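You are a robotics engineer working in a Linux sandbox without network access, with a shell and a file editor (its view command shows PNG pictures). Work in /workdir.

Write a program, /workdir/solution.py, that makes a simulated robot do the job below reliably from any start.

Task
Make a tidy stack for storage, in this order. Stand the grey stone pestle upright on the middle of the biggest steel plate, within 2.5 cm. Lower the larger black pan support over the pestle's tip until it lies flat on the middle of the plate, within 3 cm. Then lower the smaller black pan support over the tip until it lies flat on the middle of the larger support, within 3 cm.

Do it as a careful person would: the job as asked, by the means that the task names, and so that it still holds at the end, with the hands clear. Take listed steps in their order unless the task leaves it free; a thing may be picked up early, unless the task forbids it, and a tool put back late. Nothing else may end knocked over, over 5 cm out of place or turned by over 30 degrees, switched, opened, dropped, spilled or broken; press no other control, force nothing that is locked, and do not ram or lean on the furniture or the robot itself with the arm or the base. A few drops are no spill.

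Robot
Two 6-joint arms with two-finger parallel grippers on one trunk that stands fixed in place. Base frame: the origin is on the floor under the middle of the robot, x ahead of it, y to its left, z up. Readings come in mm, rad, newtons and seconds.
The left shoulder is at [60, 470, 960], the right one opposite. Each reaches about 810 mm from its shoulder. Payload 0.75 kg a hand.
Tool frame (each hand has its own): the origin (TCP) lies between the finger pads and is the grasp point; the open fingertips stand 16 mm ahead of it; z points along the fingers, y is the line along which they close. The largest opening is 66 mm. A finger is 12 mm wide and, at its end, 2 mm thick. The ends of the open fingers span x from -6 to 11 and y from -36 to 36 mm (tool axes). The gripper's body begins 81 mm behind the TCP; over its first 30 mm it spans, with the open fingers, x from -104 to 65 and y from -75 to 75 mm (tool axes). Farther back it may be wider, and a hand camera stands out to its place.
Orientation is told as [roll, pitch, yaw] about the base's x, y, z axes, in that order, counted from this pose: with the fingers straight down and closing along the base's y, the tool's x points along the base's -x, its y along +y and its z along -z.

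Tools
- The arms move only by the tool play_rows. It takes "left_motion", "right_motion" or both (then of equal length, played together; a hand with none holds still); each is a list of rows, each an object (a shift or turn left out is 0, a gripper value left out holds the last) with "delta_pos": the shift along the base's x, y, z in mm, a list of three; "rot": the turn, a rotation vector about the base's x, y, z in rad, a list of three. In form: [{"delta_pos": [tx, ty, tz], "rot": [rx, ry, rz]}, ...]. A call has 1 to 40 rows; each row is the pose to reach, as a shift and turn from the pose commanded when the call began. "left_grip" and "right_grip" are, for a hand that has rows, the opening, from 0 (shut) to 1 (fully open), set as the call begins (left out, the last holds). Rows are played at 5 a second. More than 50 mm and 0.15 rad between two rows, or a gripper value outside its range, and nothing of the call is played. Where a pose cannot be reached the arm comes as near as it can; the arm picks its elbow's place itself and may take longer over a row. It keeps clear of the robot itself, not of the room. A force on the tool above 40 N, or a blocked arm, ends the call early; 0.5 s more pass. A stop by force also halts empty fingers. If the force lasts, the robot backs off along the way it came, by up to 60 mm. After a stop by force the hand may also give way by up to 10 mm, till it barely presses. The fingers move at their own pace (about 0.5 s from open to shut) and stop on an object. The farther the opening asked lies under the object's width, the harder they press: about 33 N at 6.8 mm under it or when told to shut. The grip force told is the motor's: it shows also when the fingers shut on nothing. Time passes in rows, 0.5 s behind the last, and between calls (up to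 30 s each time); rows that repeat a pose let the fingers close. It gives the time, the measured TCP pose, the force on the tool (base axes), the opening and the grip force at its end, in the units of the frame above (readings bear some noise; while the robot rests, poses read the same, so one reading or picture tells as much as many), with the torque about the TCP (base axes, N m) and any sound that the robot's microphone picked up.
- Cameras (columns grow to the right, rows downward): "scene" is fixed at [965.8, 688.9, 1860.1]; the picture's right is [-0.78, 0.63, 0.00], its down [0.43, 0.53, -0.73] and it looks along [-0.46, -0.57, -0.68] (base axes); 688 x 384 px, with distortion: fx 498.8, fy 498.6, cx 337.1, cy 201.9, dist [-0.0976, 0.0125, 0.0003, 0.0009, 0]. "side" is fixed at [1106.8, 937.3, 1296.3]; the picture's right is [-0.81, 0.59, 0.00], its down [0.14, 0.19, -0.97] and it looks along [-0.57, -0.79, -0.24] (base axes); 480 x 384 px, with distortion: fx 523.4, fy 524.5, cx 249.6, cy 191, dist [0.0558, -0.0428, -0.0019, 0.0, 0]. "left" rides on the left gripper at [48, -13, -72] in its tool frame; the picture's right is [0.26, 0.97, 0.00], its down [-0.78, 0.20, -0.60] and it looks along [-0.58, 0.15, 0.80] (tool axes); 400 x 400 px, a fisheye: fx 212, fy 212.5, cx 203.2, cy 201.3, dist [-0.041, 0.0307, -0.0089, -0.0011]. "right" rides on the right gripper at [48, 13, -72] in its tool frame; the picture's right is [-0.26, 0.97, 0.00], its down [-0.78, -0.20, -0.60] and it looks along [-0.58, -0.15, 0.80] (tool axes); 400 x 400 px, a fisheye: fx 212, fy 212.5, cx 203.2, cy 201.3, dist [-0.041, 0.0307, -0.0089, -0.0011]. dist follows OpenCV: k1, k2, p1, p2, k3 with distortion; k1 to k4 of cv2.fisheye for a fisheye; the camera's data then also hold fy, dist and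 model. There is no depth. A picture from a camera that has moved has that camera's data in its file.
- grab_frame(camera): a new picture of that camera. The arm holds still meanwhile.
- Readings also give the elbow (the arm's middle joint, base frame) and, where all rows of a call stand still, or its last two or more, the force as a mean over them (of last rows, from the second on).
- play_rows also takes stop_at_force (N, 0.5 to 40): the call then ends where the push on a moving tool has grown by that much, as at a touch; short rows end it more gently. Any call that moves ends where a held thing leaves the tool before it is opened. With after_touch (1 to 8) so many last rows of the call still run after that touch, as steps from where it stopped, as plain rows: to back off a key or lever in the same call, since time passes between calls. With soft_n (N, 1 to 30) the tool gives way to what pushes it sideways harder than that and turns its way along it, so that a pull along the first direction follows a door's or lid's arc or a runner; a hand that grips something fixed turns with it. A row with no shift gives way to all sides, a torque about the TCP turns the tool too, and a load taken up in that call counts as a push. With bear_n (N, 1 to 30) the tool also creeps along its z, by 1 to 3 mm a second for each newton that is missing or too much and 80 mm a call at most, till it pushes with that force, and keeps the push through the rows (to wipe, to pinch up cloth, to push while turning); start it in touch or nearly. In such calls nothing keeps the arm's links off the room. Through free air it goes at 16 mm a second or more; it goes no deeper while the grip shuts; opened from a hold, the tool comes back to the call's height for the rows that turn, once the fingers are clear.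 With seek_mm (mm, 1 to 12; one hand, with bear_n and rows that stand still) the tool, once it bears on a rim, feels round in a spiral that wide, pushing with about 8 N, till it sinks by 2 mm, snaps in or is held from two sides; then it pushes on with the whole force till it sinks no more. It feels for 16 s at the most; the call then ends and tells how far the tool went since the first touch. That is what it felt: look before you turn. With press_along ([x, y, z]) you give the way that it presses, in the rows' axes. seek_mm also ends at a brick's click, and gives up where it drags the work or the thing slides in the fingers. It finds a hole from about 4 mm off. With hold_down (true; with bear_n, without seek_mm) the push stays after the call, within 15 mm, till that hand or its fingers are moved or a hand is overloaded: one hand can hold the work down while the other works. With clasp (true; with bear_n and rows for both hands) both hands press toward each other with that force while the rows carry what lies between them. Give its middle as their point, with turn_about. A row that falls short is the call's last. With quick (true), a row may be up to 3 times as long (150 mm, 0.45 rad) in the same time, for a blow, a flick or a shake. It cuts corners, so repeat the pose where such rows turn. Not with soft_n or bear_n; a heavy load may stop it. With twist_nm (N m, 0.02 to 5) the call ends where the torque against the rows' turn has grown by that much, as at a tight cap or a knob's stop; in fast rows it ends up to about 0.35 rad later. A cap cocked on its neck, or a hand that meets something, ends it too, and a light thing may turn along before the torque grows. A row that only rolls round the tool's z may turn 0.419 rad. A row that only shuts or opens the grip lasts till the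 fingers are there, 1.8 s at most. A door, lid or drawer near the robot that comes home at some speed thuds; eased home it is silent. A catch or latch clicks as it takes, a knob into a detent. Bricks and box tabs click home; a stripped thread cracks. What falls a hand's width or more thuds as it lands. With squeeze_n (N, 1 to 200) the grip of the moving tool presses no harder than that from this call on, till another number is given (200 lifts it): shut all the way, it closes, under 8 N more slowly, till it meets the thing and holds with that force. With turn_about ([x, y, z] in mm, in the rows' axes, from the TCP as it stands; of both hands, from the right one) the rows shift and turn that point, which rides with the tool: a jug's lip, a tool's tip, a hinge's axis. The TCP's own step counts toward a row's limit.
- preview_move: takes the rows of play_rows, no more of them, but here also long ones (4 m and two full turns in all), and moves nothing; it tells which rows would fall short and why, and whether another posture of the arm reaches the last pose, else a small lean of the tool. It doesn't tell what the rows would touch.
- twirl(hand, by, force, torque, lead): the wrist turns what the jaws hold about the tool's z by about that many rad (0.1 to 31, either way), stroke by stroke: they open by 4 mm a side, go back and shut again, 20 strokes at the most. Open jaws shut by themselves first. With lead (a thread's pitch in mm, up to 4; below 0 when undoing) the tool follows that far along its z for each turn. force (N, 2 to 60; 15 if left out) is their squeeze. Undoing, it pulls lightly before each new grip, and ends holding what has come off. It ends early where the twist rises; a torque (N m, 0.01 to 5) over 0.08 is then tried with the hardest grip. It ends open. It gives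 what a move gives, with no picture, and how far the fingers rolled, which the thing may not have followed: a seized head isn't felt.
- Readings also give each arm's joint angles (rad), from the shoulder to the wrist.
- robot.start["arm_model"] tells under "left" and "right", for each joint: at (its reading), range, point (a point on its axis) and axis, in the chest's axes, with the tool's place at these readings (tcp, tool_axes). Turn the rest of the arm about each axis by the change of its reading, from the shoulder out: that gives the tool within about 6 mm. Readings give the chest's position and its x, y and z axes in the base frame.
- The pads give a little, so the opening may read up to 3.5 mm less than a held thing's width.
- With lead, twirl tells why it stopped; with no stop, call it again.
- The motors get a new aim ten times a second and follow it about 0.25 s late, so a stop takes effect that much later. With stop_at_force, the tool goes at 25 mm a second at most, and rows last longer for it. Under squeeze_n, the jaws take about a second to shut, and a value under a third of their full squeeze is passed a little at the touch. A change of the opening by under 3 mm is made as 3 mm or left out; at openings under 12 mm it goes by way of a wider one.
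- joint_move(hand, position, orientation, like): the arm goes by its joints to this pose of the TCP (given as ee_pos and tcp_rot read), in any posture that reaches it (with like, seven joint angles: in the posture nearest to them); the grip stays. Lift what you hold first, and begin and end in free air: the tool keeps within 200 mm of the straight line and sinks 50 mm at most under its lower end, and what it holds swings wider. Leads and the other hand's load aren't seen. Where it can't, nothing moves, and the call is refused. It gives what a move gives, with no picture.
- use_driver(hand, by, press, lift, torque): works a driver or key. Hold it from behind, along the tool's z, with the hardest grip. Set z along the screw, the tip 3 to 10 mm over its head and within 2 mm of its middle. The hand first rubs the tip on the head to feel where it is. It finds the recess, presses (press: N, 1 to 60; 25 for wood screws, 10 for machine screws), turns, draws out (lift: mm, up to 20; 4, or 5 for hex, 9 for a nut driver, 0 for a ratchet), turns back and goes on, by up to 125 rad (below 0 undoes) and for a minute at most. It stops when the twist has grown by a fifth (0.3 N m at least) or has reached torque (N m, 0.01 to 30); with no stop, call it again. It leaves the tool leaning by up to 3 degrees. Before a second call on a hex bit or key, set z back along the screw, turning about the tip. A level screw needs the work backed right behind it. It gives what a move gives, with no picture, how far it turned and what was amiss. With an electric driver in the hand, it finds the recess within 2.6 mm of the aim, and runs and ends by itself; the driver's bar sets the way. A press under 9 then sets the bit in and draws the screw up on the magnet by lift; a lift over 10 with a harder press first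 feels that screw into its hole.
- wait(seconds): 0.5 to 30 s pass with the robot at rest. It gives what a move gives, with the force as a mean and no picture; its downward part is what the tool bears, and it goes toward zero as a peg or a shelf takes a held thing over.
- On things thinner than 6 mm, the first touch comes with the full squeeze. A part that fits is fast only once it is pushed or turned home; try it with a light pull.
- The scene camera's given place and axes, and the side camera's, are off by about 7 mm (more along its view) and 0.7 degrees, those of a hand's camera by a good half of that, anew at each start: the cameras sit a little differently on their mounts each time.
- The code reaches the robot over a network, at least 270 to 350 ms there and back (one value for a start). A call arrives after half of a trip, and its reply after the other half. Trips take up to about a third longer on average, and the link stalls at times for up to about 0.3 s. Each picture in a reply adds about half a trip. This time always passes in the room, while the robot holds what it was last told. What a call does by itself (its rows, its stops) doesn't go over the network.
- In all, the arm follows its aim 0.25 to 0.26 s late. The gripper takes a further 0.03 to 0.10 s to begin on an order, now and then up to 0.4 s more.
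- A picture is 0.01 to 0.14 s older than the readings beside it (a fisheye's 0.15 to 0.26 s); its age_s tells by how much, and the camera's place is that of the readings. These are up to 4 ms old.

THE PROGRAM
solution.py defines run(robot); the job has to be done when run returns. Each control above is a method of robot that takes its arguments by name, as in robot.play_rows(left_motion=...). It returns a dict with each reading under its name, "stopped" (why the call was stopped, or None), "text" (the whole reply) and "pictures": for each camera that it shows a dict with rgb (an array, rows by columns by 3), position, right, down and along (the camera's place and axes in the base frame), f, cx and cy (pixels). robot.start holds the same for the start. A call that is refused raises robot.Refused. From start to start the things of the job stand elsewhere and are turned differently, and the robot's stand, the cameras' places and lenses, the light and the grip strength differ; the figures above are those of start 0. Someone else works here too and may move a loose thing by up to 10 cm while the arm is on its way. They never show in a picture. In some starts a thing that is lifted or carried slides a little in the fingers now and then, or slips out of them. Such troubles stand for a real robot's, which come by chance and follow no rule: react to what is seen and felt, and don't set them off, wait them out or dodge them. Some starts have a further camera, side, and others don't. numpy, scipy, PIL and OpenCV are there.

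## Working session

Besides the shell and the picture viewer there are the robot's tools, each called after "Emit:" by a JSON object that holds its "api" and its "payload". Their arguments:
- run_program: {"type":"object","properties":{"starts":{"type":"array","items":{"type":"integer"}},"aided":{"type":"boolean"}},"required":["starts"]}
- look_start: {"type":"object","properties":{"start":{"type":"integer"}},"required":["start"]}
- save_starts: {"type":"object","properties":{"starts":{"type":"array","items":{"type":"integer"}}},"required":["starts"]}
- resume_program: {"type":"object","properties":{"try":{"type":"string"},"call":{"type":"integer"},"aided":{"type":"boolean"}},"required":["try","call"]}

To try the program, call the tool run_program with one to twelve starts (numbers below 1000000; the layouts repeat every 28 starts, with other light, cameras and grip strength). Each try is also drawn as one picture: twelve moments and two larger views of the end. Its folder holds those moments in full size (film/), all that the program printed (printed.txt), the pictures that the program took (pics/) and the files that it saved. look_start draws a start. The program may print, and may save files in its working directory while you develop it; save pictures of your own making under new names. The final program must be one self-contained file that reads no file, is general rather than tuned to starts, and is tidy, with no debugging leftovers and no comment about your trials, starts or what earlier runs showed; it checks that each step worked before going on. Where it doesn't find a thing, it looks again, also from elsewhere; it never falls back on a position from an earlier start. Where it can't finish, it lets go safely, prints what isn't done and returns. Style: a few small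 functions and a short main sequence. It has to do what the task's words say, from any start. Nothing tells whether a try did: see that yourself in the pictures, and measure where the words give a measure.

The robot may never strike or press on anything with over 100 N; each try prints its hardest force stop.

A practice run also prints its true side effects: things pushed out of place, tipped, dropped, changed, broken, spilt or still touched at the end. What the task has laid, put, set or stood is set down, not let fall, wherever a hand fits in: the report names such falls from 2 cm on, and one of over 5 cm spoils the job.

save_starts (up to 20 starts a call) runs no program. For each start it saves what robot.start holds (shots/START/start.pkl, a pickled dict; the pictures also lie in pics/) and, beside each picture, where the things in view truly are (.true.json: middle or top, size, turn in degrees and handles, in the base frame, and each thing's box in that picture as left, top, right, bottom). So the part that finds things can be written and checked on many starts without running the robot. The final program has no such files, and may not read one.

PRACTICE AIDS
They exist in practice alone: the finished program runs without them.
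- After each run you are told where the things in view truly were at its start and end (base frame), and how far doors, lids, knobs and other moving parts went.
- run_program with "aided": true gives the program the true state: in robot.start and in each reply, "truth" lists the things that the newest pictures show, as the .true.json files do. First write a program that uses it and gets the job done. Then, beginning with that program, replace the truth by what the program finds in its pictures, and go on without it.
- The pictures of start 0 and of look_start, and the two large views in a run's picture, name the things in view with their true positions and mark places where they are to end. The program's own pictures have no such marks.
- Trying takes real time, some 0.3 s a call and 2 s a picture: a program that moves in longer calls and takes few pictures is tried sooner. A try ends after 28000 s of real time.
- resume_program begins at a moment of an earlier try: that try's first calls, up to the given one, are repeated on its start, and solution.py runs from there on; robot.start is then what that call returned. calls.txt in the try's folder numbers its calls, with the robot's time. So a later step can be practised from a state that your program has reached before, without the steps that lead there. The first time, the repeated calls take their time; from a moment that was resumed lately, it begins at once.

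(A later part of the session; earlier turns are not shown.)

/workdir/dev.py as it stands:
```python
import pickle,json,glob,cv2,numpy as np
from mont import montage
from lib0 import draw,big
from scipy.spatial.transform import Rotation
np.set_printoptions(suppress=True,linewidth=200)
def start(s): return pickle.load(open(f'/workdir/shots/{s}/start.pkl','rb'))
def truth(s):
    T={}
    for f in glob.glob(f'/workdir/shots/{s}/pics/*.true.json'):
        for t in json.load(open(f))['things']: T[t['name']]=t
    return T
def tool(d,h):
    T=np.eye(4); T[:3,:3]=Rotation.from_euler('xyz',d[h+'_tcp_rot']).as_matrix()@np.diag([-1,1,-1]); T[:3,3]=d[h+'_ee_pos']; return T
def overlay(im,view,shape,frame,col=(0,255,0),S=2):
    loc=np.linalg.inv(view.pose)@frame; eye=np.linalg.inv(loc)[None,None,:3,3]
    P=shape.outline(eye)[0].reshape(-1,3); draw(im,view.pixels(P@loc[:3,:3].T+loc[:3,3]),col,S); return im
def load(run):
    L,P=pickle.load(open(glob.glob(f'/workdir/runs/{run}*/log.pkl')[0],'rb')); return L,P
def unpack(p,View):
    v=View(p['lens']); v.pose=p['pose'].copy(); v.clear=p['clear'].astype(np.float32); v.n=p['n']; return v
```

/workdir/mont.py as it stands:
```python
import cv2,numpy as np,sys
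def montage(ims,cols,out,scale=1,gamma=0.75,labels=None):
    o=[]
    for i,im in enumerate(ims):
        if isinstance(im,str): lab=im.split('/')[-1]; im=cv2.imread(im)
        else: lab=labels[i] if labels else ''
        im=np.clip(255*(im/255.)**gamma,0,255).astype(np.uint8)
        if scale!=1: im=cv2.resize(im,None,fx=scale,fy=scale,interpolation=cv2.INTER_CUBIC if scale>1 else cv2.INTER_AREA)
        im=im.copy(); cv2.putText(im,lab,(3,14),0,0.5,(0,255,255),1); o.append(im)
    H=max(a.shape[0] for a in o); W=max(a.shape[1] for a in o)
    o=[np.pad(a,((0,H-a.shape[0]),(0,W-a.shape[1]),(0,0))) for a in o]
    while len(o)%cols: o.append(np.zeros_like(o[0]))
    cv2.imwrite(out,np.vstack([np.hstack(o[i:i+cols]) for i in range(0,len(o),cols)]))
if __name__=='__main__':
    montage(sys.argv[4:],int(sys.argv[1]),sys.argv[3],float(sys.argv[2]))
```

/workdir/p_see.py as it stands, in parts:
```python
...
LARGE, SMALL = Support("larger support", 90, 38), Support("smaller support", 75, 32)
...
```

```bash
cd /workdir && cat > z1.py <<'E'
from dev import *; from clean import *
L,P=load('007'); ims=[];labs=[]
fits=[e for e in L if e[0]=='fit' and e[2]=='larger support']
for e in (fits[1],fits[2],fits[14]):
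    v=unpack(P[e[3][0]],View); S=3
    im=cv2.resize(np.ascontiguousarray(v.lens['rgb'][...,::-1]),None,fx=S,fy=S,interpolation=cv2.INTER_CUBIC)
    overlay(im,v,LARGE,e[5],S=S); ims.append(im[::-1,::-1][550:1100,50:1150]); labs.append(str(e[1]))
import glob
f=sorted(glob.glob('runs/009_start0/pics/*right.png'))
for k in (4,6,30):
    im=cv2.resize(cv2.imread(f[k]),None,fx=3,fy=3,interpolation=cv2.INTER_CUBIC); ims.append(im[::-1,::-1][550:1100,50:1150]); labs.append(f[k][-14:])
montage(ims,2,'v/z1.png',0.9,0.55,labs)
E
python3 z1.py
```

```text
(no output)
```

View /workdir/v/z1.png

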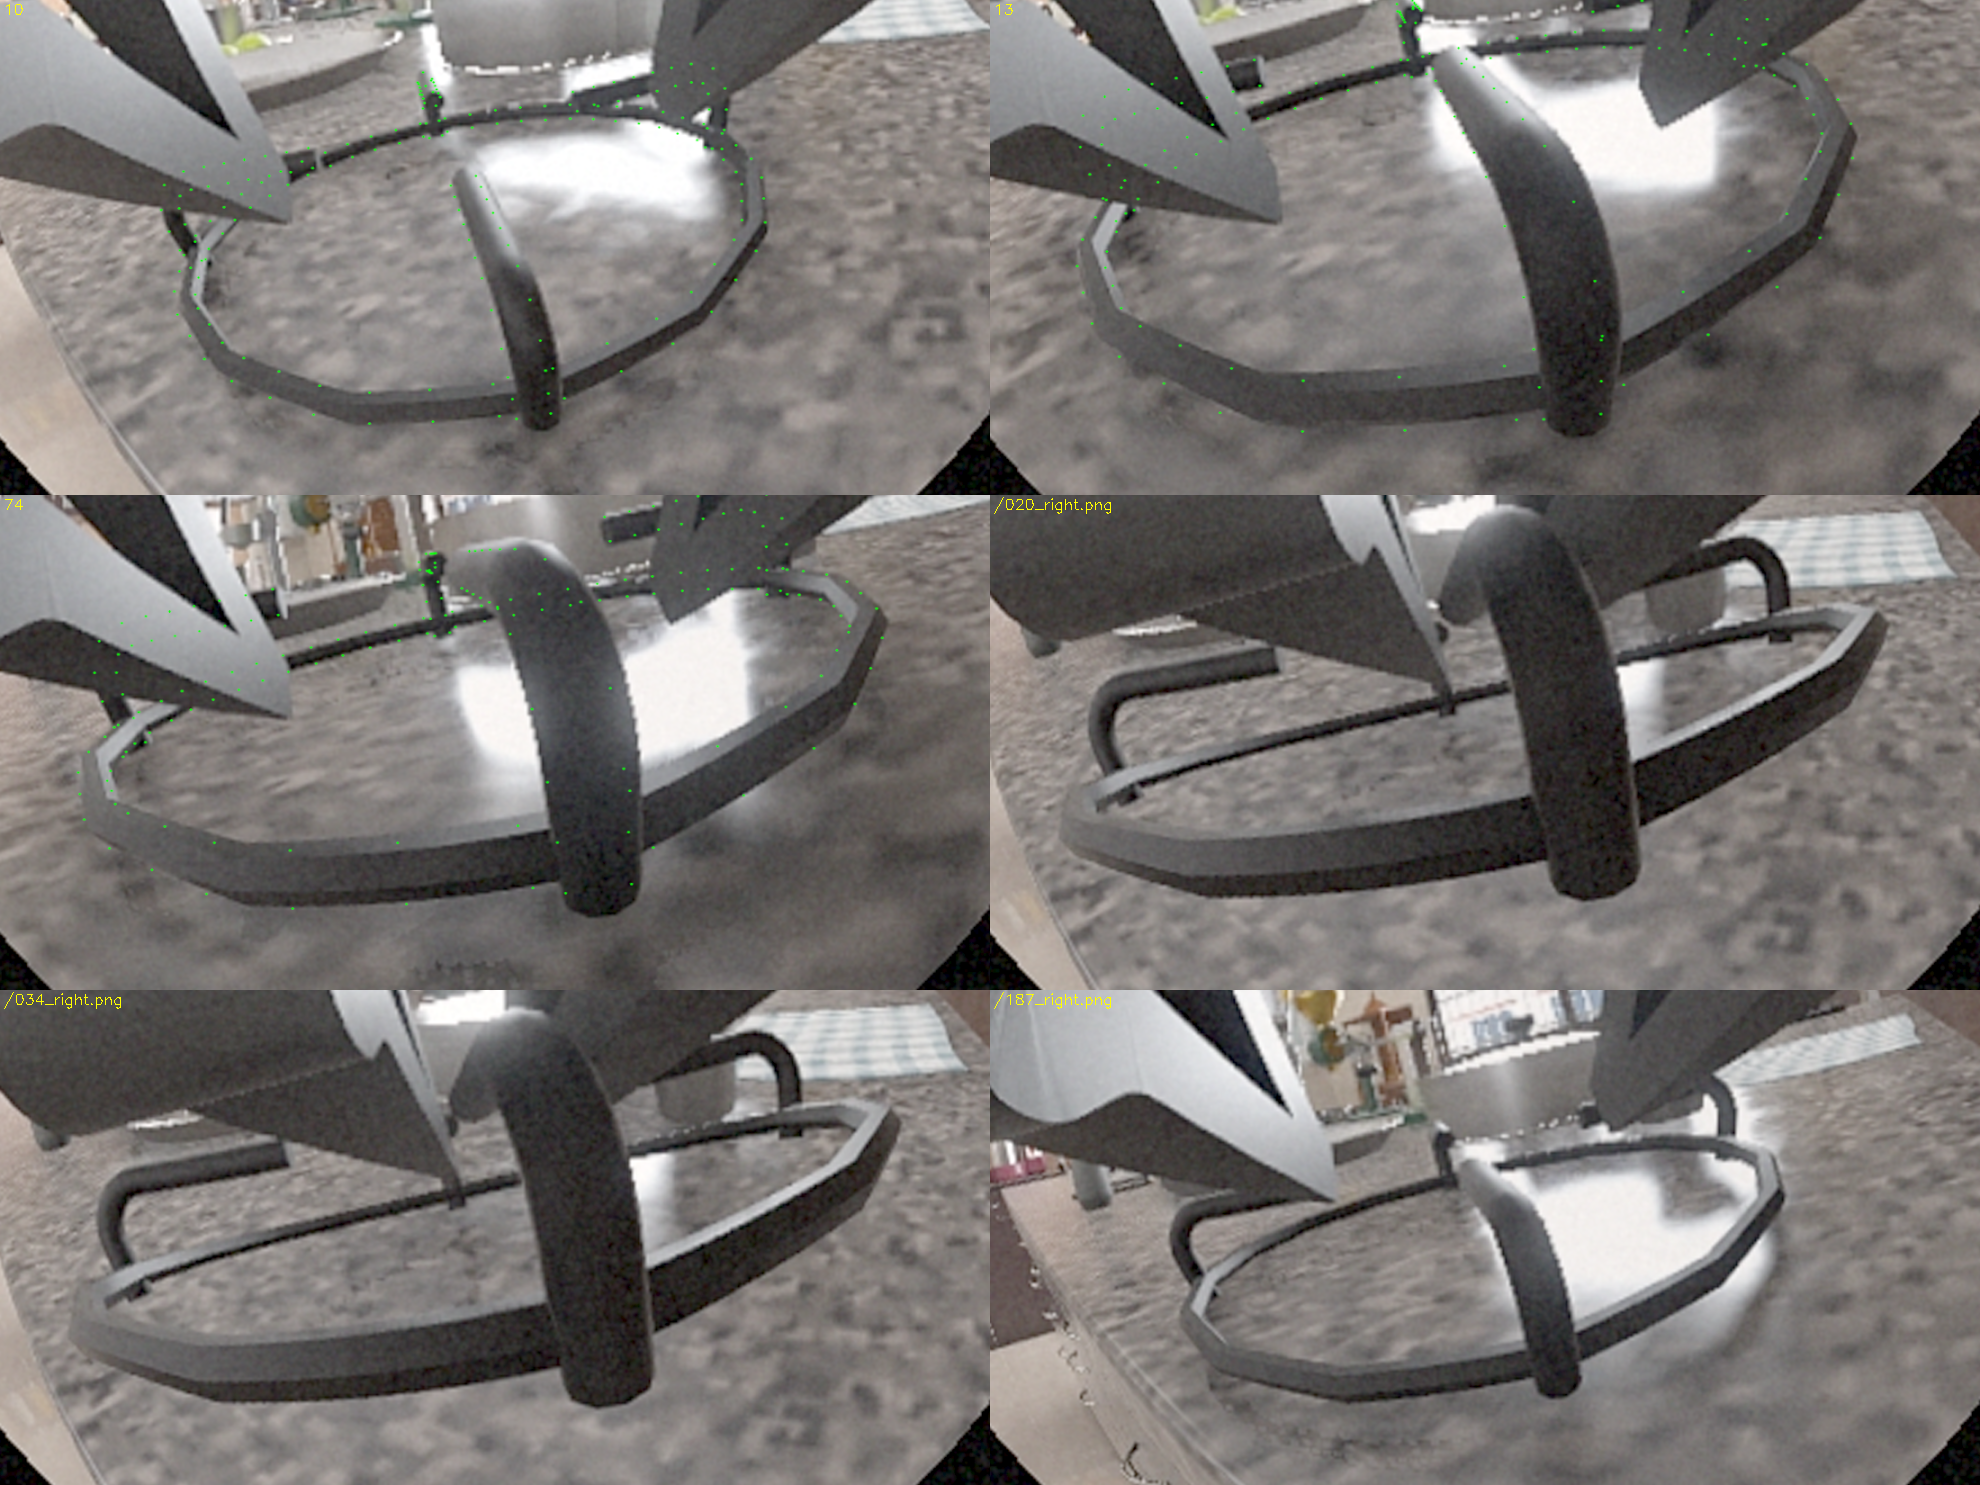

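```bash
cd /workdir && ls && cat p_see.py
```

```text
V.pkl
bak
c1.py
cal1.py
cal2.py
cal3.py
cal4.py
cal5.py
clean.py
crops.py
dev.py
eng.py
f1.py
f2.py
f3.py
f4.py
f5.py
fit1.pkl
fit1.py
g1.py
g2.py
h1.pkl
h1.py
h2.py
h3.py
lib0.py
mk.sh
mont.py
o0.txt
o1.txt
p_dev.py
p_move.py
p_see.py
pics
reg.py
runs
shots
show.py
solution.py
start0
tab.py
tex1.py
v
x1.py
z1.py
"""Stand the pestle on the big steel plate and lower both pan supports over it.

Things are found by fitting their outlines to the pictures. The arms' readings are
degrees off, so each hand picture is first located on the counter's speckle.
Lengths are in mm, angles in degrees, poses are 4x4 matrices in the base frame.
"""
import itertools

import cv2
import numpy as np
from numpy.linalg import inv, norm
from scipy.optimize import least_squares
from scipy.spatial.transform import Rotation

COUNTER = 860.0
CELL = 2.0
GRID = np.stack(np.broadcast_arrays(*np.ogrid[260:860:CELL, -700:800:CELL], COUNTER), -1)
UP = np.array([0.0, 0.0, 1.0])
RANDOM = np.random.default_rng(0)


# ---------------------------------------------------------------- geometry

def unit(v):
    return v / (norm(v, axis=-1, keepdims=True) + 1e-9)


def level(heading):
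    angle = np.radians(heading)
    return np.stack([np.cos(angle), np.sin(angle), 0 * angle], -1)


def bearing(v):
    return np.degrees(np.arctan2(v[1], v[0]))


def pose(shift=(0, 0, 0), turn=(0, 0, 0)):
    """Poses from shifts and rotation vectors."""
    shift, turn = np.broadcast_arrays(np.array(shift, float), np.array(turn, float))
    result = np.zeros(shift.shape[:-1] + (4, 4))
    result[..., :3, :3] = Rotation.from_rotvec(turn.copy(), degrees=True).as_matrix()
    result[..., :3, 3], result[..., 3, 3] = shift, 1
    return result


def nudge(frame, change):
    """The frame shifted by change[:3] and turned in place by change[3:]."""
    moved = pose(turn=change[..., 3:]) @ frame
    moved[..., :3, 3] = frame[..., :3, 3] + change[..., :3]
    return moved


def between(start, goal):
    """The change that nudges start to goal."""
    turn = Rotation.from_matrix(goal[:3, :3] @ start[:3, :3].T).as_rotvec(degrees=True)
    return np.r_[goal[:3, 3] - start[:3, 3], turn]


def carry(frame, points):
    return points @ np.swapaxes(frame[..., :3, :3], -1, -2) + frame[..., None, :3, 3]


def dots(corners, count):
    """Evenly spaced points on a polyline."""
    corners = np.array(corners, float)
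    run = np.r_[0, np.cumsum(norm(np.diff(corners, axis=0), axis=1))]
    spots = (np.arange(count) + 0.5) * run[-1] / count
    return np.stack([np.interp(spots, run, column) for column in corners.T], -1)


# ---------------------------------------------------------------- shapes

def squash(v, scale):
    return v / (np.abs(v) + scale)


class Smooth:
    """A thing of even colour: steady along the inside of its outline, different outside."""

    def evidence(self, inner, outer, seen):
        own = (np.roll(inner, 1, 1) + np.roll(inner, -1, 1)) / 2
        rim, body = (squash(np.abs(side - own).mean(-1), 0.15) for side in (outer, inner))
        return ((rim - body) * seen).sum(1)


class Pestle(Smooth):
    name = "pestle"
    radii, heights = np.array([(11, 0), (17.5, 5), (21, 15), (16.8, 70), (12.5, 119),
                               (15.4, 141), (12.5, 148), (7, 152)]).T

    def outline(self, eye):
        side = unit(np.cross(eye, UP))
        rungs = np.linspace(20, 138, 22)[:, None]
        flank = np.interp(rungs, self.heights, self.radii) * side
        sweep = np.linspace(0, np.pi, 12)[:, None]
        points, normals = [], []
        for sign, end in ((1, self.heights > 135), (-1, self.heights < 20)):
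            r, z = self.radii[end], self.heights[end]
            rise = unit(np.cross(z.mean() * UP - eye, side))
            out = sign * (np.cos(sweep) * side + np.sin(sweep) * rise)
            flat = unit(out * [1, 1, 0])
            far = np.argmax((out * flat).sum(-1, keepdims=True) * r + out[..., 2:] * z, -1)[..., None]
            points += [(rungs * UP + sign * flank)[:, ::sign], r[far] * flat + z[far] * UP]
            normals += [sign * unit(flank), out]
        return np.hstack(points), np.hstack(normals)


class Plate(Smooth):
    name = "plate"

    def outline(self, eye):
        out = level(np.arange(0, 360, 3.0))
        return 135 * out + 24 * UP, out


class Fingers(Smooth):
    """The open fingers in the tool frame."""
    edges = (([(-21.3, 38.2, -47.3), (-2.4, 34.1, 15.1)], (-1, 0, 0), 20),
             ([(8.5, 35.3, 15.1), (18.8, 48.6, -28.5)], (1, 0.5, 0), 14),
             ([(0.7, 35.5, -6.7), (-14.8, 39.7, -50.4)], (1, 0, 0), 10))
    corners = np.array([(-4, 32, 18), (10, 32, 18), (10, 37, 18), (-25, 36, -52), (21, 49, -28),
                        (26, 38, -52), (26, 62, -52), (-20, 38, -78), (24, 75, -78)])

    def outline(self, eye):
        points = np.vstack([dots(line, count) for line, _, count in self.edges])
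        normals = np.vstack([[out] * count for _, out, count in self.edges])
        return (np.vstack([part, part * [1, -1, 1]]) for part in (points, normals))


class Support:
    """A black wire ring with four prongs that rise from it and point inward."""

    def __init__(self, name, radius, hole):
        self.name, self.radius = name, radius
        bend = [(radius, 0), (radius + 4.3, 22), (radius + 1, 30), (radius - 7, 33), (hole, 33)]
        wires = [dots(radius * level(22.5 * np.arange(17)) + 8.5 * UP, 48)]
        wires += [dots([r * level(a) + z * UP for r, z in bend], 12) for a in (0, 90, 180, 270)]
        self.core = np.vstack(wires)
        self.course = np.vstack([np.gradient(wire, axis=0) for wire in wires])

    def outline(self, eye):
        side = unit(np.cross(self.course, self.core - eye))
        return np.hstack([self.core + 3.1 * side, self.core - 3.1 * side]), np.hstack([side, -side])

    def evidence(self, inner, outer, seen):
        a, b = np.split(squash((outer - inner).mean(-1), 0.3) * seen, 2, 1)
        return ((a + b) / 2 + np.minimum(a, b)).sum(1)


PESTLE, PLATE, FINGERS = Pestle(), Plate(), Fingers()
LARGE, SMALL = Support("larger support", 90, 38), Support("smaller support", 75, 32)


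# ---------------------------------------------------------------- pictures

def sample(image, pixels):
    return cv2.remap(image, pixels, None, cv2.INTER_LINEAR)


class View:
    """A picture with its camera's pose."""

    def __init__(self, picture):
        self.lens = picture
        axes = Rotation.from_matrix(np.array([picture[k] for k in ("right", "down", "along")]).T)
        self.pose = pose(picture["position"], axes.as_rotvec(degrees=True))
        self.tone = np.log(picture["rgb"].astype(np.float32) + 10)
        self.blurred = {}
        self.clear = np.pad(np.ones(np.subtract(self.tone.shape[:2], 6), np.float32), 3)
        if picture["model"] == "fisheye":
            row, column = np.indices(self.clear.shape)
            self.clear *= np.hypot(column - picture["cx"], row - picture["cy"]) < picture["f"]

    def pixels(self, points):
        """Where points of the camera's frame show in the picture."""
        x, y, z = np.moveaxis(points.astype(np.float32), -1, 0)
        lens, k = self.lens, [float(v) for v in self.lens["dist"]]
        if lens["model"] == "fisheye":
            r = np.hypot(x, y) + 1e-6
            angle = np.minimum(np.arctan2(r, z), 1.5)
            q = angle * angle
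            scale = angle * (1 + q * (k[0] + q * (k[1] + q * (k[2] + q * k[3])))) / r
            u, v = x * scale, y * scale
        else:
            x, y = x / np.maximum(z, 1), y / np.maximum(z, 1)
            q = np.minimum(x * x + y * y, 1.5)
            scale = 1 + q * (k[0] + q * (k[1] + q * k[4])) + 2 * k[2] * y + 2 * k[3] * x
            u, v = x * scale + k[3] * q, y * scale + k[2] * q
        return np.stack([lens["f"] * u + lens["cx"], lens["fy"] * v + lens["cy"]], -1).astype(np.float32)

    def hide(self, points):
        """Ignore what lies behind a convex body, given by its corners in the camera's frame."""
        cv2.fillConvexPoly(self.clear, cv2.convexHull(self.pixels(points).astype(np.int32)), 0)

    def match(self, shape, frames, gap):
        """Evidence for the shape at each frame, and how much of its outline is in sight."""
        if gap not in self.blurred:
            self.blurred[gap] = cv2.GaussianBlur(self.tone, (0, 0), gap / 2)
        local = inv(self.pose) @ frames
        points, normals = shape.outline(inv(local)[:, None, :3, 3])
        edge = self.pixels(carry(local, points))
        step = gap * unit(self.pixels(carry(local, points + normals)) - edge)
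        inner, outer = sample(self.blurred[gap], edge - step), sample(self.blurred[gap], edge + step)
        seen = sample(self.clear, edge)
        return shape.evidence(inner, outer, seen) / seen.shape[1], seen.mean(1)

    def speckle(self):
        """The counter's pattern as seen from straight above, zero where it is out of sight."""
        pixels = self.pixels(carry(inv(self.pose), GRID))
        top = sample(cv2.GaussianBlur(self.tone.mean(2), (0, 0), 0.6), pixels)
        fine = cv2.GaussianBlur(top, (0, 0), 0.8) - cv2.GaussianBlur(top, (0, 0), 3)
        fine /= np.sqrt(cv2.GaussianBlur(fine * fine, (0, 0), 4)) + 0.01
        return fine * cv2.erode(sample(self.clear, pixels), np.ones((5, 5)))


def rate(views, shape, frames, gap=1.2):
    """How well the shape fits at each frame: about 0.5 where it is, near 0 elsewhere."""
    evidence, seen = np.sum([view.match(shape, frames, gap) for view in views], 0)
    return evidence / (0.7 * seen + 0.3 * len(views))


def climb(score, start, spread):
    """Cross-entropy search for a nearby maximum."""
    mean, cover = start, np.diag(spread ** 2)
    for _ in range(12):
        tries = RANDOM.multivariate_normal(mean, cover, 120)
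        best = tries[np.argsort(-score(tries))[:15]]
        cover = 0.4 * cover + 0.6 * (best - mean).T @ (best - mean) / len(best)
        mean = best.mean(0)
    return mean


def fit(views, shape, guess, spread, restarts=3):
    """The shape's best pose near the guess, and its rating."""
    spread, results = np.array(spread) + 1e-3, []

    def score(changes, gap):
        return rate(views, shape, nudge(guess, changes), gap) - 0.003 * ((changes / spread) ** 2).sum(1)

    for coarse in (2.0, 3.5, 2.5, 5.0)[:restarts]:
        rough = climb(lambda changes: score(changes, coarse), np.zeros(6), spread)
        results.append(climb(lambda changes: score(changes, 1.2), rough, 0.3 * spread))
    best = nudge(guess, results[np.argmax(score(np.array(results), 1.2))])
    return best, rate(views, shape, best[None])[0]


def search(views, shape, middle=(530, 40), extent=(270, 660)):
    """The best place for the shape standing on an area of the counter, and its rating."""
    step = 6 if extent[1] > 200 else 3
    x, y = np.mgrid[-extent[0]:extent[0]:step, -extent[1]:extent[1]:step].reshape(2, -1)
    yaws = RANDOM.uniform(0, 90, len(x)) * isinstance(shape, Support)
    frames = pose(np.c_[x + middle[0], y + middle[1], 0 * x + COUNTER], np.outer(yaws, UP))
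    ratings = np.concatenate([rate(views, shape, part, 2.5) for part in np.array_split(frames, 20)])
    found = []
    for _ in range(6):
        k = np.argmax(ratings)
        ratings[np.hypot(x - x[k], y - y[k]) < 2.5 * step] = -1
        frame = fit(views, shape, frames[k], (4, 4, 1, 0, 0, 0), 1)[0]
        if isinstance(shape, Support):
            turned = frame @ pose(turn=np.outer(np.arange(0, 90, 2), UP))
            frame = turned[np.argmax(rate(views, shape, turned, 2.0))]
        found.append(fit(views, shape, frame, (2, 2, 1, 0, 0, 2), 1))
    return max(found, key=lambda result: result[1])


# ---------------------------------------------------------------- the counter as a map

def ground(camera, rays):
    """Where rays of the camera's frame meet the counter."""
    rays = rays @ camera[:3, :3].T
    return camera[:2, 3] + rays[:, :2] * (COUNTER - camera[2, 3]) / np.minimum(rays[:, 2:], -1e-3)


def peak(a, b, c):
    return (a - c) / (2 * (a - 2 * b + c) - 1e-9)


def patches(view, chart, reach, half=10):
    """Patches of the view that match one place on the chart: their rays, places and weights."""
    top, padded, found = view.speckle(), np.pad(chart, reach), []
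    near = norm(GRID - view.pose[:3, 3], axis=-1) < 4.5 * (view.pose[2, 3] - COUNTER)
    usable = near & (cv2.blur(np.float32(top != 0), (2 * half, 2 * half)) > 0.8)
    for i, j in itertools.product(*(range(half, size - half, 7) for size in top.shape)):
        if usable[i, j]:
            area = padded[i - half:i + half + 2 * reach, j - half:j + half + 2 * reach]
            like = cv2.matchTemplate(area, top[i - half:i + half, j - half:j + half], cv2.TM_CCORR_NORMED)
            _, best, _, (b, a) = cv2.minMaxLoc(like)
            lead = best - cv2.circle(like.copy(), (b, a), 3, 0, -1).max()
            if best > 0.45 and lead > (0.06 if reach > 10 else 0.2) and 0 < min(a, b) and max(a, b) < 2 * reach:
                shift = [a - reach + peak(*like[a - 1:a + 2, b]), b - reach + peak(*like[a, b - 1:b + 2]), 0]
                found.append([*GRID[i, j], *(GRID[i, j] + CELL * np.array(shift)), lead])
    found = np.reshape(found, (-1, 7))
    return carry(inv(view.pose), found[:, :3]), found[:, 3:6], found[:, 6]


def consensus(misses, spread, weights):
    """The change that most patches agree on, tried from random triples of them."""
    miss = misses(np.zeros(6))
    slope = np.stack([(misses(0.01 * e) - miss) / 0.01 for e in np.eye(6)], -1)
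    steps = []
    for few in RANDOM.choice(len(miss), (300, 3), p=weights ** 2 / np.sum(weights ** 2)):
        system = np.vstack([*slope[few], np.diag(1 / spread)])
        steps.append(np.linalg.lstsq(system, np.r_[-miss[few].ravel(), np.zeros(6)], rcond=None)[0])
    return max(steps, key=lambda s: weights @ np.exp(-((miss + slope @ s) ** 2).sum(1) / 24))


def locate(view, chart, spread, reach):
    """Correct the view's pose by the chart; return the patches that agree with the result."""
    guess, spread = view.pose, np.array(spread, float)
    for cells in (reach, 6, 6):
        rays, places, weights = patches(view, chart, cells)
        if len(rays) < 6:
            view.pose = guess
            return rays[:0], places[:0]

        def misses(c):
            return ground(nudge(guess, c), rays) - places[:, :2]

        start = consensus(misses, spread, weights) if cells == reach else between(guess, view.pose)
        change = least_squares(lambda c: np.r_[(misses(c) * weights[:, None]).ravel(), 0.5 * c / spread],
                               start, loss="cauchy", f_scale=0.5).x
        view.pose = nudge(guess, change)
    good = norm(misses(change), axis=1) < 2
    if good.sum() < max(20, 0.6 * len(good)):
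        view.pose, good = guess, good & False
    return rays[good], places[good]


def make_chart(scene, views):
    """Bring the scene view and the hands' views into agreement and chart the counter from them."""
    guesses = np.array([view.pose for view in [scene, *views]])
    spreads = np.array([(8, 8, 8, 0.7, 0.7, 0.7)] + [(6, 6, 6, 3, 3, 3)] * len(views))
    links = [locate(view, scene.speckle(), (30, 30, 10, 4, 4, 4), 45) for view in views]
    links = [(rays, carry(inv(scene.pose), places)) for rays, places in links]

    def misses(x):
        cameras = nudge(guesses, x.reshape(-1, 6))
        gaps = [ground(camera, own) - ground(cameras[0], other) for camera, (own, other) in zip(cameras[1:], links)]
        return np.r_[np.vstack(gaps).ravel(), x / spreads.ravel()]

    changes = least_squares(misses, np.zeros(spreads.size)).x.reshape(-1, 6)
    chart = np.zeros(GRID.shape[:2], np.float32)
    for view, camera in zip([scene, *views], nudge(guesses, changes)):
        view.pose = camera
        chart = np.where(chart != 0, chart, view.speckle())
    return chart
```

```bash
cd /workdir && cat p_move.py && cat p_dev.py && cat mk.sh && cat x1.py && cat show.py && cat dev.py
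```

```text
# ---------------------------------------------------------------- the arms

def aim(point, heading, pitch):
    """A tool pose with the fingers pitched from straight down toward the heading."""
    return pose(point, heading * UP) @ pose(turn=(0, 180 - pitch, 0))


def raised(frame, height):
    return pose(height * UP) @ frame


def backed(tool, distance):
    return tool @ pose(-distance * UP)


class Arm:
    def __init__(self, robot, side):
        self.robot, self.side, self.reply = robot, side, robot.start
        self.sign = 1 if side == "left" else -1
        self.shoulder = np.array([60, 470 * self.sign, 960])
        self.error = np.zeros(6)
        view = View(robot.start["pictures"][side])
        self.mount = inv(fit([view], FINGERS, self.tool(), (4, 4, 4, 0, 0, 0), 4)[0]) @ view.pose

    def read(self, name):
        return self.reply[f"{self.side}_{name}"]

    def tool(self):
        """Where the hand truly is, as far as known."""
        turn = Rotation.from_euler("xyz", self.read("tcp_rot")).as_rotvec(degrees=True)
        return nudge(pose(self.read("ee_pos"), turn) @ aim((0, 0, 0), 0, 0), self.error)

    def play(self, changes, **options):
        rows = [{"delta_pos": c[:3].tolist(), "rot": np.radians(c[3:]).tolist()} for c in changes]
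        self.reply = self.robot.play_rows(**{f"{self.side}_motion": rows}, **options)

    def move(self, goal, step=35, within=10):
        for _ in range(3):
            change = between(self.tool(), goal)
            if max(norm(change[:3]), 2 * norm(change[3:])) < within:
                break
            count = int(min(38, 1.6 * max(norm(change[:3]) / step, norm(change[3:]) / 6)) + 1)
            self.play(np.outer(np.sin(np.r_[1:count + 1, count] * np.pi / 2 / count) ** 2, change))

    def grip(self, opening):
        self.play(np.zeros((4, 6)), **{f"{self.side}_grip": opening})

    def picture(self):
        view = View(self.robot.grab_frame(camera=self.side)["pictures"][self.side])
        view.pose = self.tool() @ self.mount
        finger = FINGERS.corners - [0, 33 - self.read("width") / 2, 0]
        for sign in (1, -1):
            view.hide(carry(inv(self.mount), finger * [1, sign, 1]))
        return view

    def trust(self, view):
        self.error += between(self.tool(), view.pose @ inv(self.mount))

    def radial(self, frame):
        return bearing(frame[:3, 3] - self.shoulder)

    def strain(self, tool):
        """How awkward a pose is: 0 if easy, 1 or more near full reach or with a straight wrist."""
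        wrist = backed(tool, 200)[:3, 3] - self.shoulder
        reach = norm(wrist)
        slope = np.degrees(np.arcsin(wrist[2] / reach) - np.arccos(min(reach / 606, 1)))
        down, side, _ = tool[:3, 2] @ aim(wrist, bearing(wrist), 90 + slope)[:3, :3]
        bend = np.hypot(max(down, 0), side) + min(down, 0)
        return max(0, (reach - 530) / 55, (230 - reach) / 50, (0.4 - bend) / 0.25) ** 2


class Kitchen:
    def __init__(self, robot):
        self.robot = robot
        self.arms = [Arm(robot, side) for side in ("left", "right")]
        for arm in self.arms:
            self.park(arm)
        scene = View(robot.grab_frame(camera="scene")["pictures"]["scene"])
        views = [arm.picture() for arm in self.arms]
        self.chart = make_chart(scene, views)
        self.scene_pose = scene.pose
        for arm, view in zip(self.arms, views):
            arm.trust(view)
        self.places = {thing: search([scene, *views], thing)[0] for thing in (PLATE, PESTLE, LARGE, SMALL)}

    def park(self, arm):
        arm.move(aim((320, 270 * arm.sign, COUNTER + 260), -40 * arm.sign, 10), within=25)

    def scene(self):
        view = View(self.robot.grab_frame(camera="scene")["pictures"]["scene"])
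        view.pose = self.scene_pose
        return view

    def look(self, arm):
        view = arm.picture()
        locate(view, self.chart, (8, 8, 6, 2.5, 2.5, 2.5), 25)
        arm.trust(view)
        return view


GRIPS = {PESTLE: (0, 115), LARGE: (70, 31), SMALL: (58, 31)}
RESTS = {PESTLE: 4, LARGE: 7, SMALL: 38.5}


def plan(kitchen, thing):
    place, plate, (radius, height) = kitchen.places[thing], kitchen.places[PLATE], GRIPS[thing]
    options = []
    for arm, pitch in itertools.product(kitchen.arms, (45, 50, 55, 60)):
        for heading in range(0, 360, 10 if thing is PESTLE else 90):
            grip = aim(height * UP - radius * level(heading), heading, pitch)
            tool = place @ grip
            swing = (bearing(tool[:3, 2]) - arm.radial(tool) + 180) % 360 - 180
            end = pose(plate[:3, 3], (arm.radial(plate) - heading) * UP)
            cost = (arm.strain(tool) + arm.strain(raised(end @ grip, 50 if thing is PESTLE else 180))
                    + (pitch - 45) / 20 + ((swing + 20 * arm.sign) / 70) ** 2)
            options.append((cost, arm, grip, end))
    return min(options, key=lambda option: option[0])[1:]


def transfer(kitchen, thing):
    arm, grip, end = plan(kitchen, thing)
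    places, yaw = kitchen.places, 6 * (thing is not PESTLE)
    arm.move(raised(backed(places[thing] @ grip, 90), 70))
    for back in (90, 45, 0, 0):
        places[thing] = fit([kitchen.look(arm)], thing, places[thing], (6, 6, 1, 0, 0, yaw))[0]
        arm.move(backed(places[thing] @ grip, back), 15)
    places[thing] = fit([kitchen.look(arm)], thing, places[thing], (3, 3, 1, 0, 0, yaw))[0]
    grip = inv(places[thing]) @ arm.tool()
    arm.grip(0)
    kitchen.look(arm)
    arm.move(raised(arm.tool(), 50), 12)
    base = PLATE if thing is PESTLE else PESTLE
    heights = (45, 45, 15, 5) if thing is PESTLE else (185 - RESTS[thing], 185 - RESTS[thing], 110 - RESTS[thing], 15, 5)
    for k, height in enumerate((*heights, -2)):
        view = kitchen.look(arm)
        held = fit([view], thing, arm.tool() @ inv(grip), (2, 2, 2, 2, 2, 2))[0]
        grip = inv(held) @ arm.tool()
        places[base] = fit([view], base, places[base], (4, 4, 1, 0, 0, 0))[0]
        end[:3, 3] = *places[base][:2, 3], COUNTER + RESTS[thing]
        if k == 0 and thing is not PESTLE:
            arm.move(raised(arm.tool(), 135), 20)
        arm.move(raised(end, height) @ grip, 20 if k == 0 else 10)
    kitchen.look(arm)
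    arm.grip(1 if thing is PESTLE else 0.5)
    kitchen.look(arm)
    arm.move(backed(arm.tool(), 90), 15)
    places[thing] = fit([kitchen.look(arm)], thing, end, (4, 4, 2, 1, 1, yaw))[0]
    arm.move(raised(arm.tool(), 80))
    arm.grip(1)
    kitchen.park(arm)


def run(robot):
    kitchen = Kitchen(robot)
    for thing in (PESTLE, LARGE, SMALL):
        transfer(kitchen, thing)


# ======== development logging (not part of the final program) ========
import pickle as _pickle, time as _time, traceback as _tb
np.set_printoptions(suppress=True, linewidth=220, precision=1)
_LOG = []
_NAMES = {'stone pestle': PESTLE, 'steel dinner plate': PLATE, 'middle pan support': LARGE, 'near pan support': SMALL}
_TRUTH = {}
_N = [0]
def _truth(reply):
    for t in reply.get('truth', None) or []:
        if t['name'] in _NAMES: _TRUTH[_NAMES[t['name']].name] = (t, _N[0])
class _Proxy:
    def __init__(s, r):
        s._r = r; s.start = r.start; s.Refused = r.Refused; _truth(r.start)
    def __getattr__(s, name):
        def call(**kw):
            rep = getattr(s._r, name)(**kw); _N[0] += 1; _truth(rep)
            _LOG.append(('call', _N[0], name, kw, {k: v for k, v in rep.items() if k != 'pictures'}))
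            if name == 'play_rows':
                for h in ('left', 'right'):
                    if h + '_motion' in kw:
                        last = kw[h + '_motion'][-1]
                        print(f"[{_N[0]}] t={rep['time_s']} {h} n={len(kw[h+'_motion'])} d={np.array(last['delta_pos'])} r={np.degrees(last['rot'])} -> {rep[h+'_ee_pos']} F={rep[h+'_contact_force']} w={rep[h+'_width']} gf={rep[h+'_grasp_force']} q={np.degrees(rep[h+'_joint angles'])[[0,4,5,6]].round()}",
                              {k: v for k, v in kw.items() if 'motion' not in k} or '', rep['stopped'] or '', 'OUT-OF-REACH' * ('out of reach' in rep['text']),
                              [l for l in rep['text'].split('\n') if 'sound' in l or 'heard' in l] or '')
            return rep
        return call
_View_init = View.__init__
def _vi(s, picture):
    _View_init(s, picture); s.n = _N[0] + 1e-3 * (len(_LOG) == 0)
View.__init__ = _vi
def _pack(v): return dict(n=v.n, lens=v.lens, pose=v.pose.copy(), clear=v.clear > 0)
_PACKS = {}
def _note(kind, views, shape, guess, res):
    f, r = res[:2]; name = getattr(shape, 'name', 'fingers'); s = ''
    if name in _TRUTH:
        t, n = _TRUTH[name]; hh = t['size'][2] / 2 if t['tilt'] < 3 else {'pestle': 76, 'plate': 12}.get(name, 18.5)
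        s = f" | true{t['centre']} tilt {t['tilt']} yaw {t['yaw']} err {carry(f, hh * UP[None])[0] - t['centre']}" + (' (old)' if n != _N[0] else '')
    print(f"      {kind} {name} r={r:.2f} at {f[:3,3]} tilt {np.degrees(f[:2,2])} yaw {bearing(f[:3,0]):.0f}", '' if guess is None else f"moved {between(guess, f)}", s)
    for v in views: _PACKS[id(v), v.n] = _pack(v)
    _LOG.append((kind, _N[0], name, [(id(v), v.n) for v in views], None if guess is None else guess.copy(), f.copy(), r, _TRUTH.get(name)))
_fit, _search, _locate, _depth = fit, search, locate, [0]
def fit(views, shape, guess, *a, **k):
    res = _fit(views, shape, guess, *a, **k)
    if not _depth[0]: _note('fit', views, shape, guess, res)
    return res
def search(views, shape, *a, **k):
    _depth[0] += 1; res = _search(views, shape, *a, **k); _depth[0] -= 1
    _note('search', views, shape, None, res)
    return res
def locate(view, chart, *a, **k):
    p = view.pose.copy(); res = _locate(view, chart, *a, **k)
    print(f"   [{_N[0]}] locate n={len(res[0])} {between(p, view.pose)} cam z={view.pose[2,3]-COUNTER:.0f}")
    _PACKS[id(view), view.n] = _pack(view); _LOG.append(('locate', _N[0], (id(view), view.n), p, len(res[0]), dict(_TRUTH))); _PACKS['chart'] = chart
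    return res
_run = run
def run(robot):
    try:
        _run(_Proxy(robot))
    except Exception:
        _tb.print_exc()
    finally:
        print('cpu', _time.process_time())
        _pickle.dump((_LOG, _PACKS), open('log.pkl', 'wb'))
#!/bin/sh
cd /workdir
cat p_see.py p_move.py > clean.py
if [ "$1" = clean ]; then cp clean.py solution.py; else cat clean.py p_dev.py > solution.py; fi
python3 -c "import solution"


def track(k, arm, thing):
    view, old = k.look(arm), k.places[thing]
    frame, rating = fit([view], thing, old, (4, 4, 0.5, 0, 0, 4))
    if rating < 0.2:
        frame, rating = search([view, k.scene()], thing, old[:2, 3], (130, 130))
    k.places[thing] = frame
    return norm(between(old, frame)[:3])


def run(robot):
    k = Kitchen(robot)
    thing = LARGE
    arm, grip, end = plan(k, thing)
    arm.move(backed(k.places[thing] @ grip, 90))
    track(k, arm, thing)
    for r, zc, pitch in ((48, 4, 45), (48, 8, 45), (48, 12, 45), (48, 4, 58), (48, 8, 58), (48, 12, 58), (48, 8, 30), (48, -12, 45)):
        places = k.places
        for n in (17, 22, 27, 200):
            while True:
                arm, grip, end = plan(k, thing)
                heading = round(bearing(grip[:3, 2]))
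                grip = aim(33 * UP - r * level(heading), heading, pitch) @ pose((-2.5, 0, -zc))
                arm.move(backed(places[thing] @ grip, 45), 20, 6)
                if track(k, arm, thing) < 10: break
            arm.move(places[thing] @ grip, 15, 1.5)
            got = (inv(arm.tool()) @ places[thing] @ np.r_[33 * UP - r * level(heading), 1])[:3]
            arm.play(np.zeros((7, 6)), right_grip=0, squeeze_n=n)
            low = arm.tool(); w = arm.read('width')
            arm.move(raised(low, 45), 15, 20)
            arm.play(np.outer([10, 25, 30, 15, 5, 0, 0], [0, 0.5, 1, 0, 0, 0]))
            arm.picture()
            t = _TRUTH[thing.name][0]
            print('RESULT', r, zc, pitch, 'got', got, 'squeeze', n, arm.read('grasp_force'), 'tilt', t['tilt'], 'w', w, arm.read('width'))
            w = arm.read('width')
            if w > 3: arm.move(low, 15, 4)
            arm.play(np.zeros((4, 6)), right_grip=0.7, squeeze_n=200)
            if t['tilt'] < 6 and w > 3: break
import sys; from dev import *; from clean import *
run=sys.argv[1]; lo,hi=int(sys.argv[2]),int(sys.argv[3]); cols=int(sys.argv[4]) if len(sys.argv)>4 else 4; S=float(sys.argv[5]) if len(sys.argv)>5 else 1
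L,P=load(run); SH={s.name:s for s in(PESTLE,PLATE,LARGE,SMALL)}
ims=[];labs=[]
for k,p in P.items():
    if k=='chart' or not lo<=p['n']<=hi: continue
    v=unpack(p,View); im=cv2.resize(np.ascontiguousarray(v.lens['rgb'][...,::-1]),None,fx=2,fy=2,interpolation=cv2.INTER_CUBIC); lab=str(v.n)
    for e in L:
        if e[0] in('fit','search') and k in e[3] and e[2] in SH:
            overlay(im,v,SH[e[2]],e[5]); lab+=f' {e[2][:5]} {e[6]:.2f}'
    if v.lens['model']=='fisheye': im=im[::-1,::-1]
    else: im=cv2.resize(im,(800,446))
    ims.append(cv2.resize(im,None,fx=S/2,fy=S/2,interpolation=cv2.INTER_AREA)); labs.append(lab)
montage(ims,cols,'v/show.png',1,labels=labs)
import pickle,json,glob,cv2,numpy as np
from mont import montage
from lib0 import draw,big
from scipy.spatial.transform import Rotation
np.set_printoptions(suppress=True,linewidth=200)
def start(s): return pickle.load(open(f'/workdir/shots/{s}/start.pkl','rb'))
def truth(s):
    T={}
    for f in glob.glob(f'/workdir/shots/{s}/pics/*.true.json'):
        for t in json.load(open(f))['things']: T[t['name']]=t
    return T
def tool(d,h):
    T=np.eye(4); T[:3,:3]=Rotation.from_euler('xyz',d[h+'_tcp_rot']).as_matrix()@np.diag([-1,1,-1]); T[:3,3]=d[h+'_ee_pos']; return T
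def overlay(im,view,shape,frame,col=(0,255,0),S=2):
    loc=np.linalg.inv(view.pose)@frame; eye=np.linalg.inv(loc)[None,None,:3,3]
    P=shape.outline(eye)[0].reshape(-1,3); draw(im,view.pixels(P@loc[:3,:3].T+loc[:3,3]),col,S); return im
def load(run):
    L,P=pickle.load(open(glob.glob(f'/workdir/runs/{run}*/log.pkl')[0],'rb')); return L,P
def unpack(p,View):
    v=View(p['lens']); v.pose=p['pose'].copy(); v.clear=p['clear'].astype(np.float32); v.n=p['n']; return v
```

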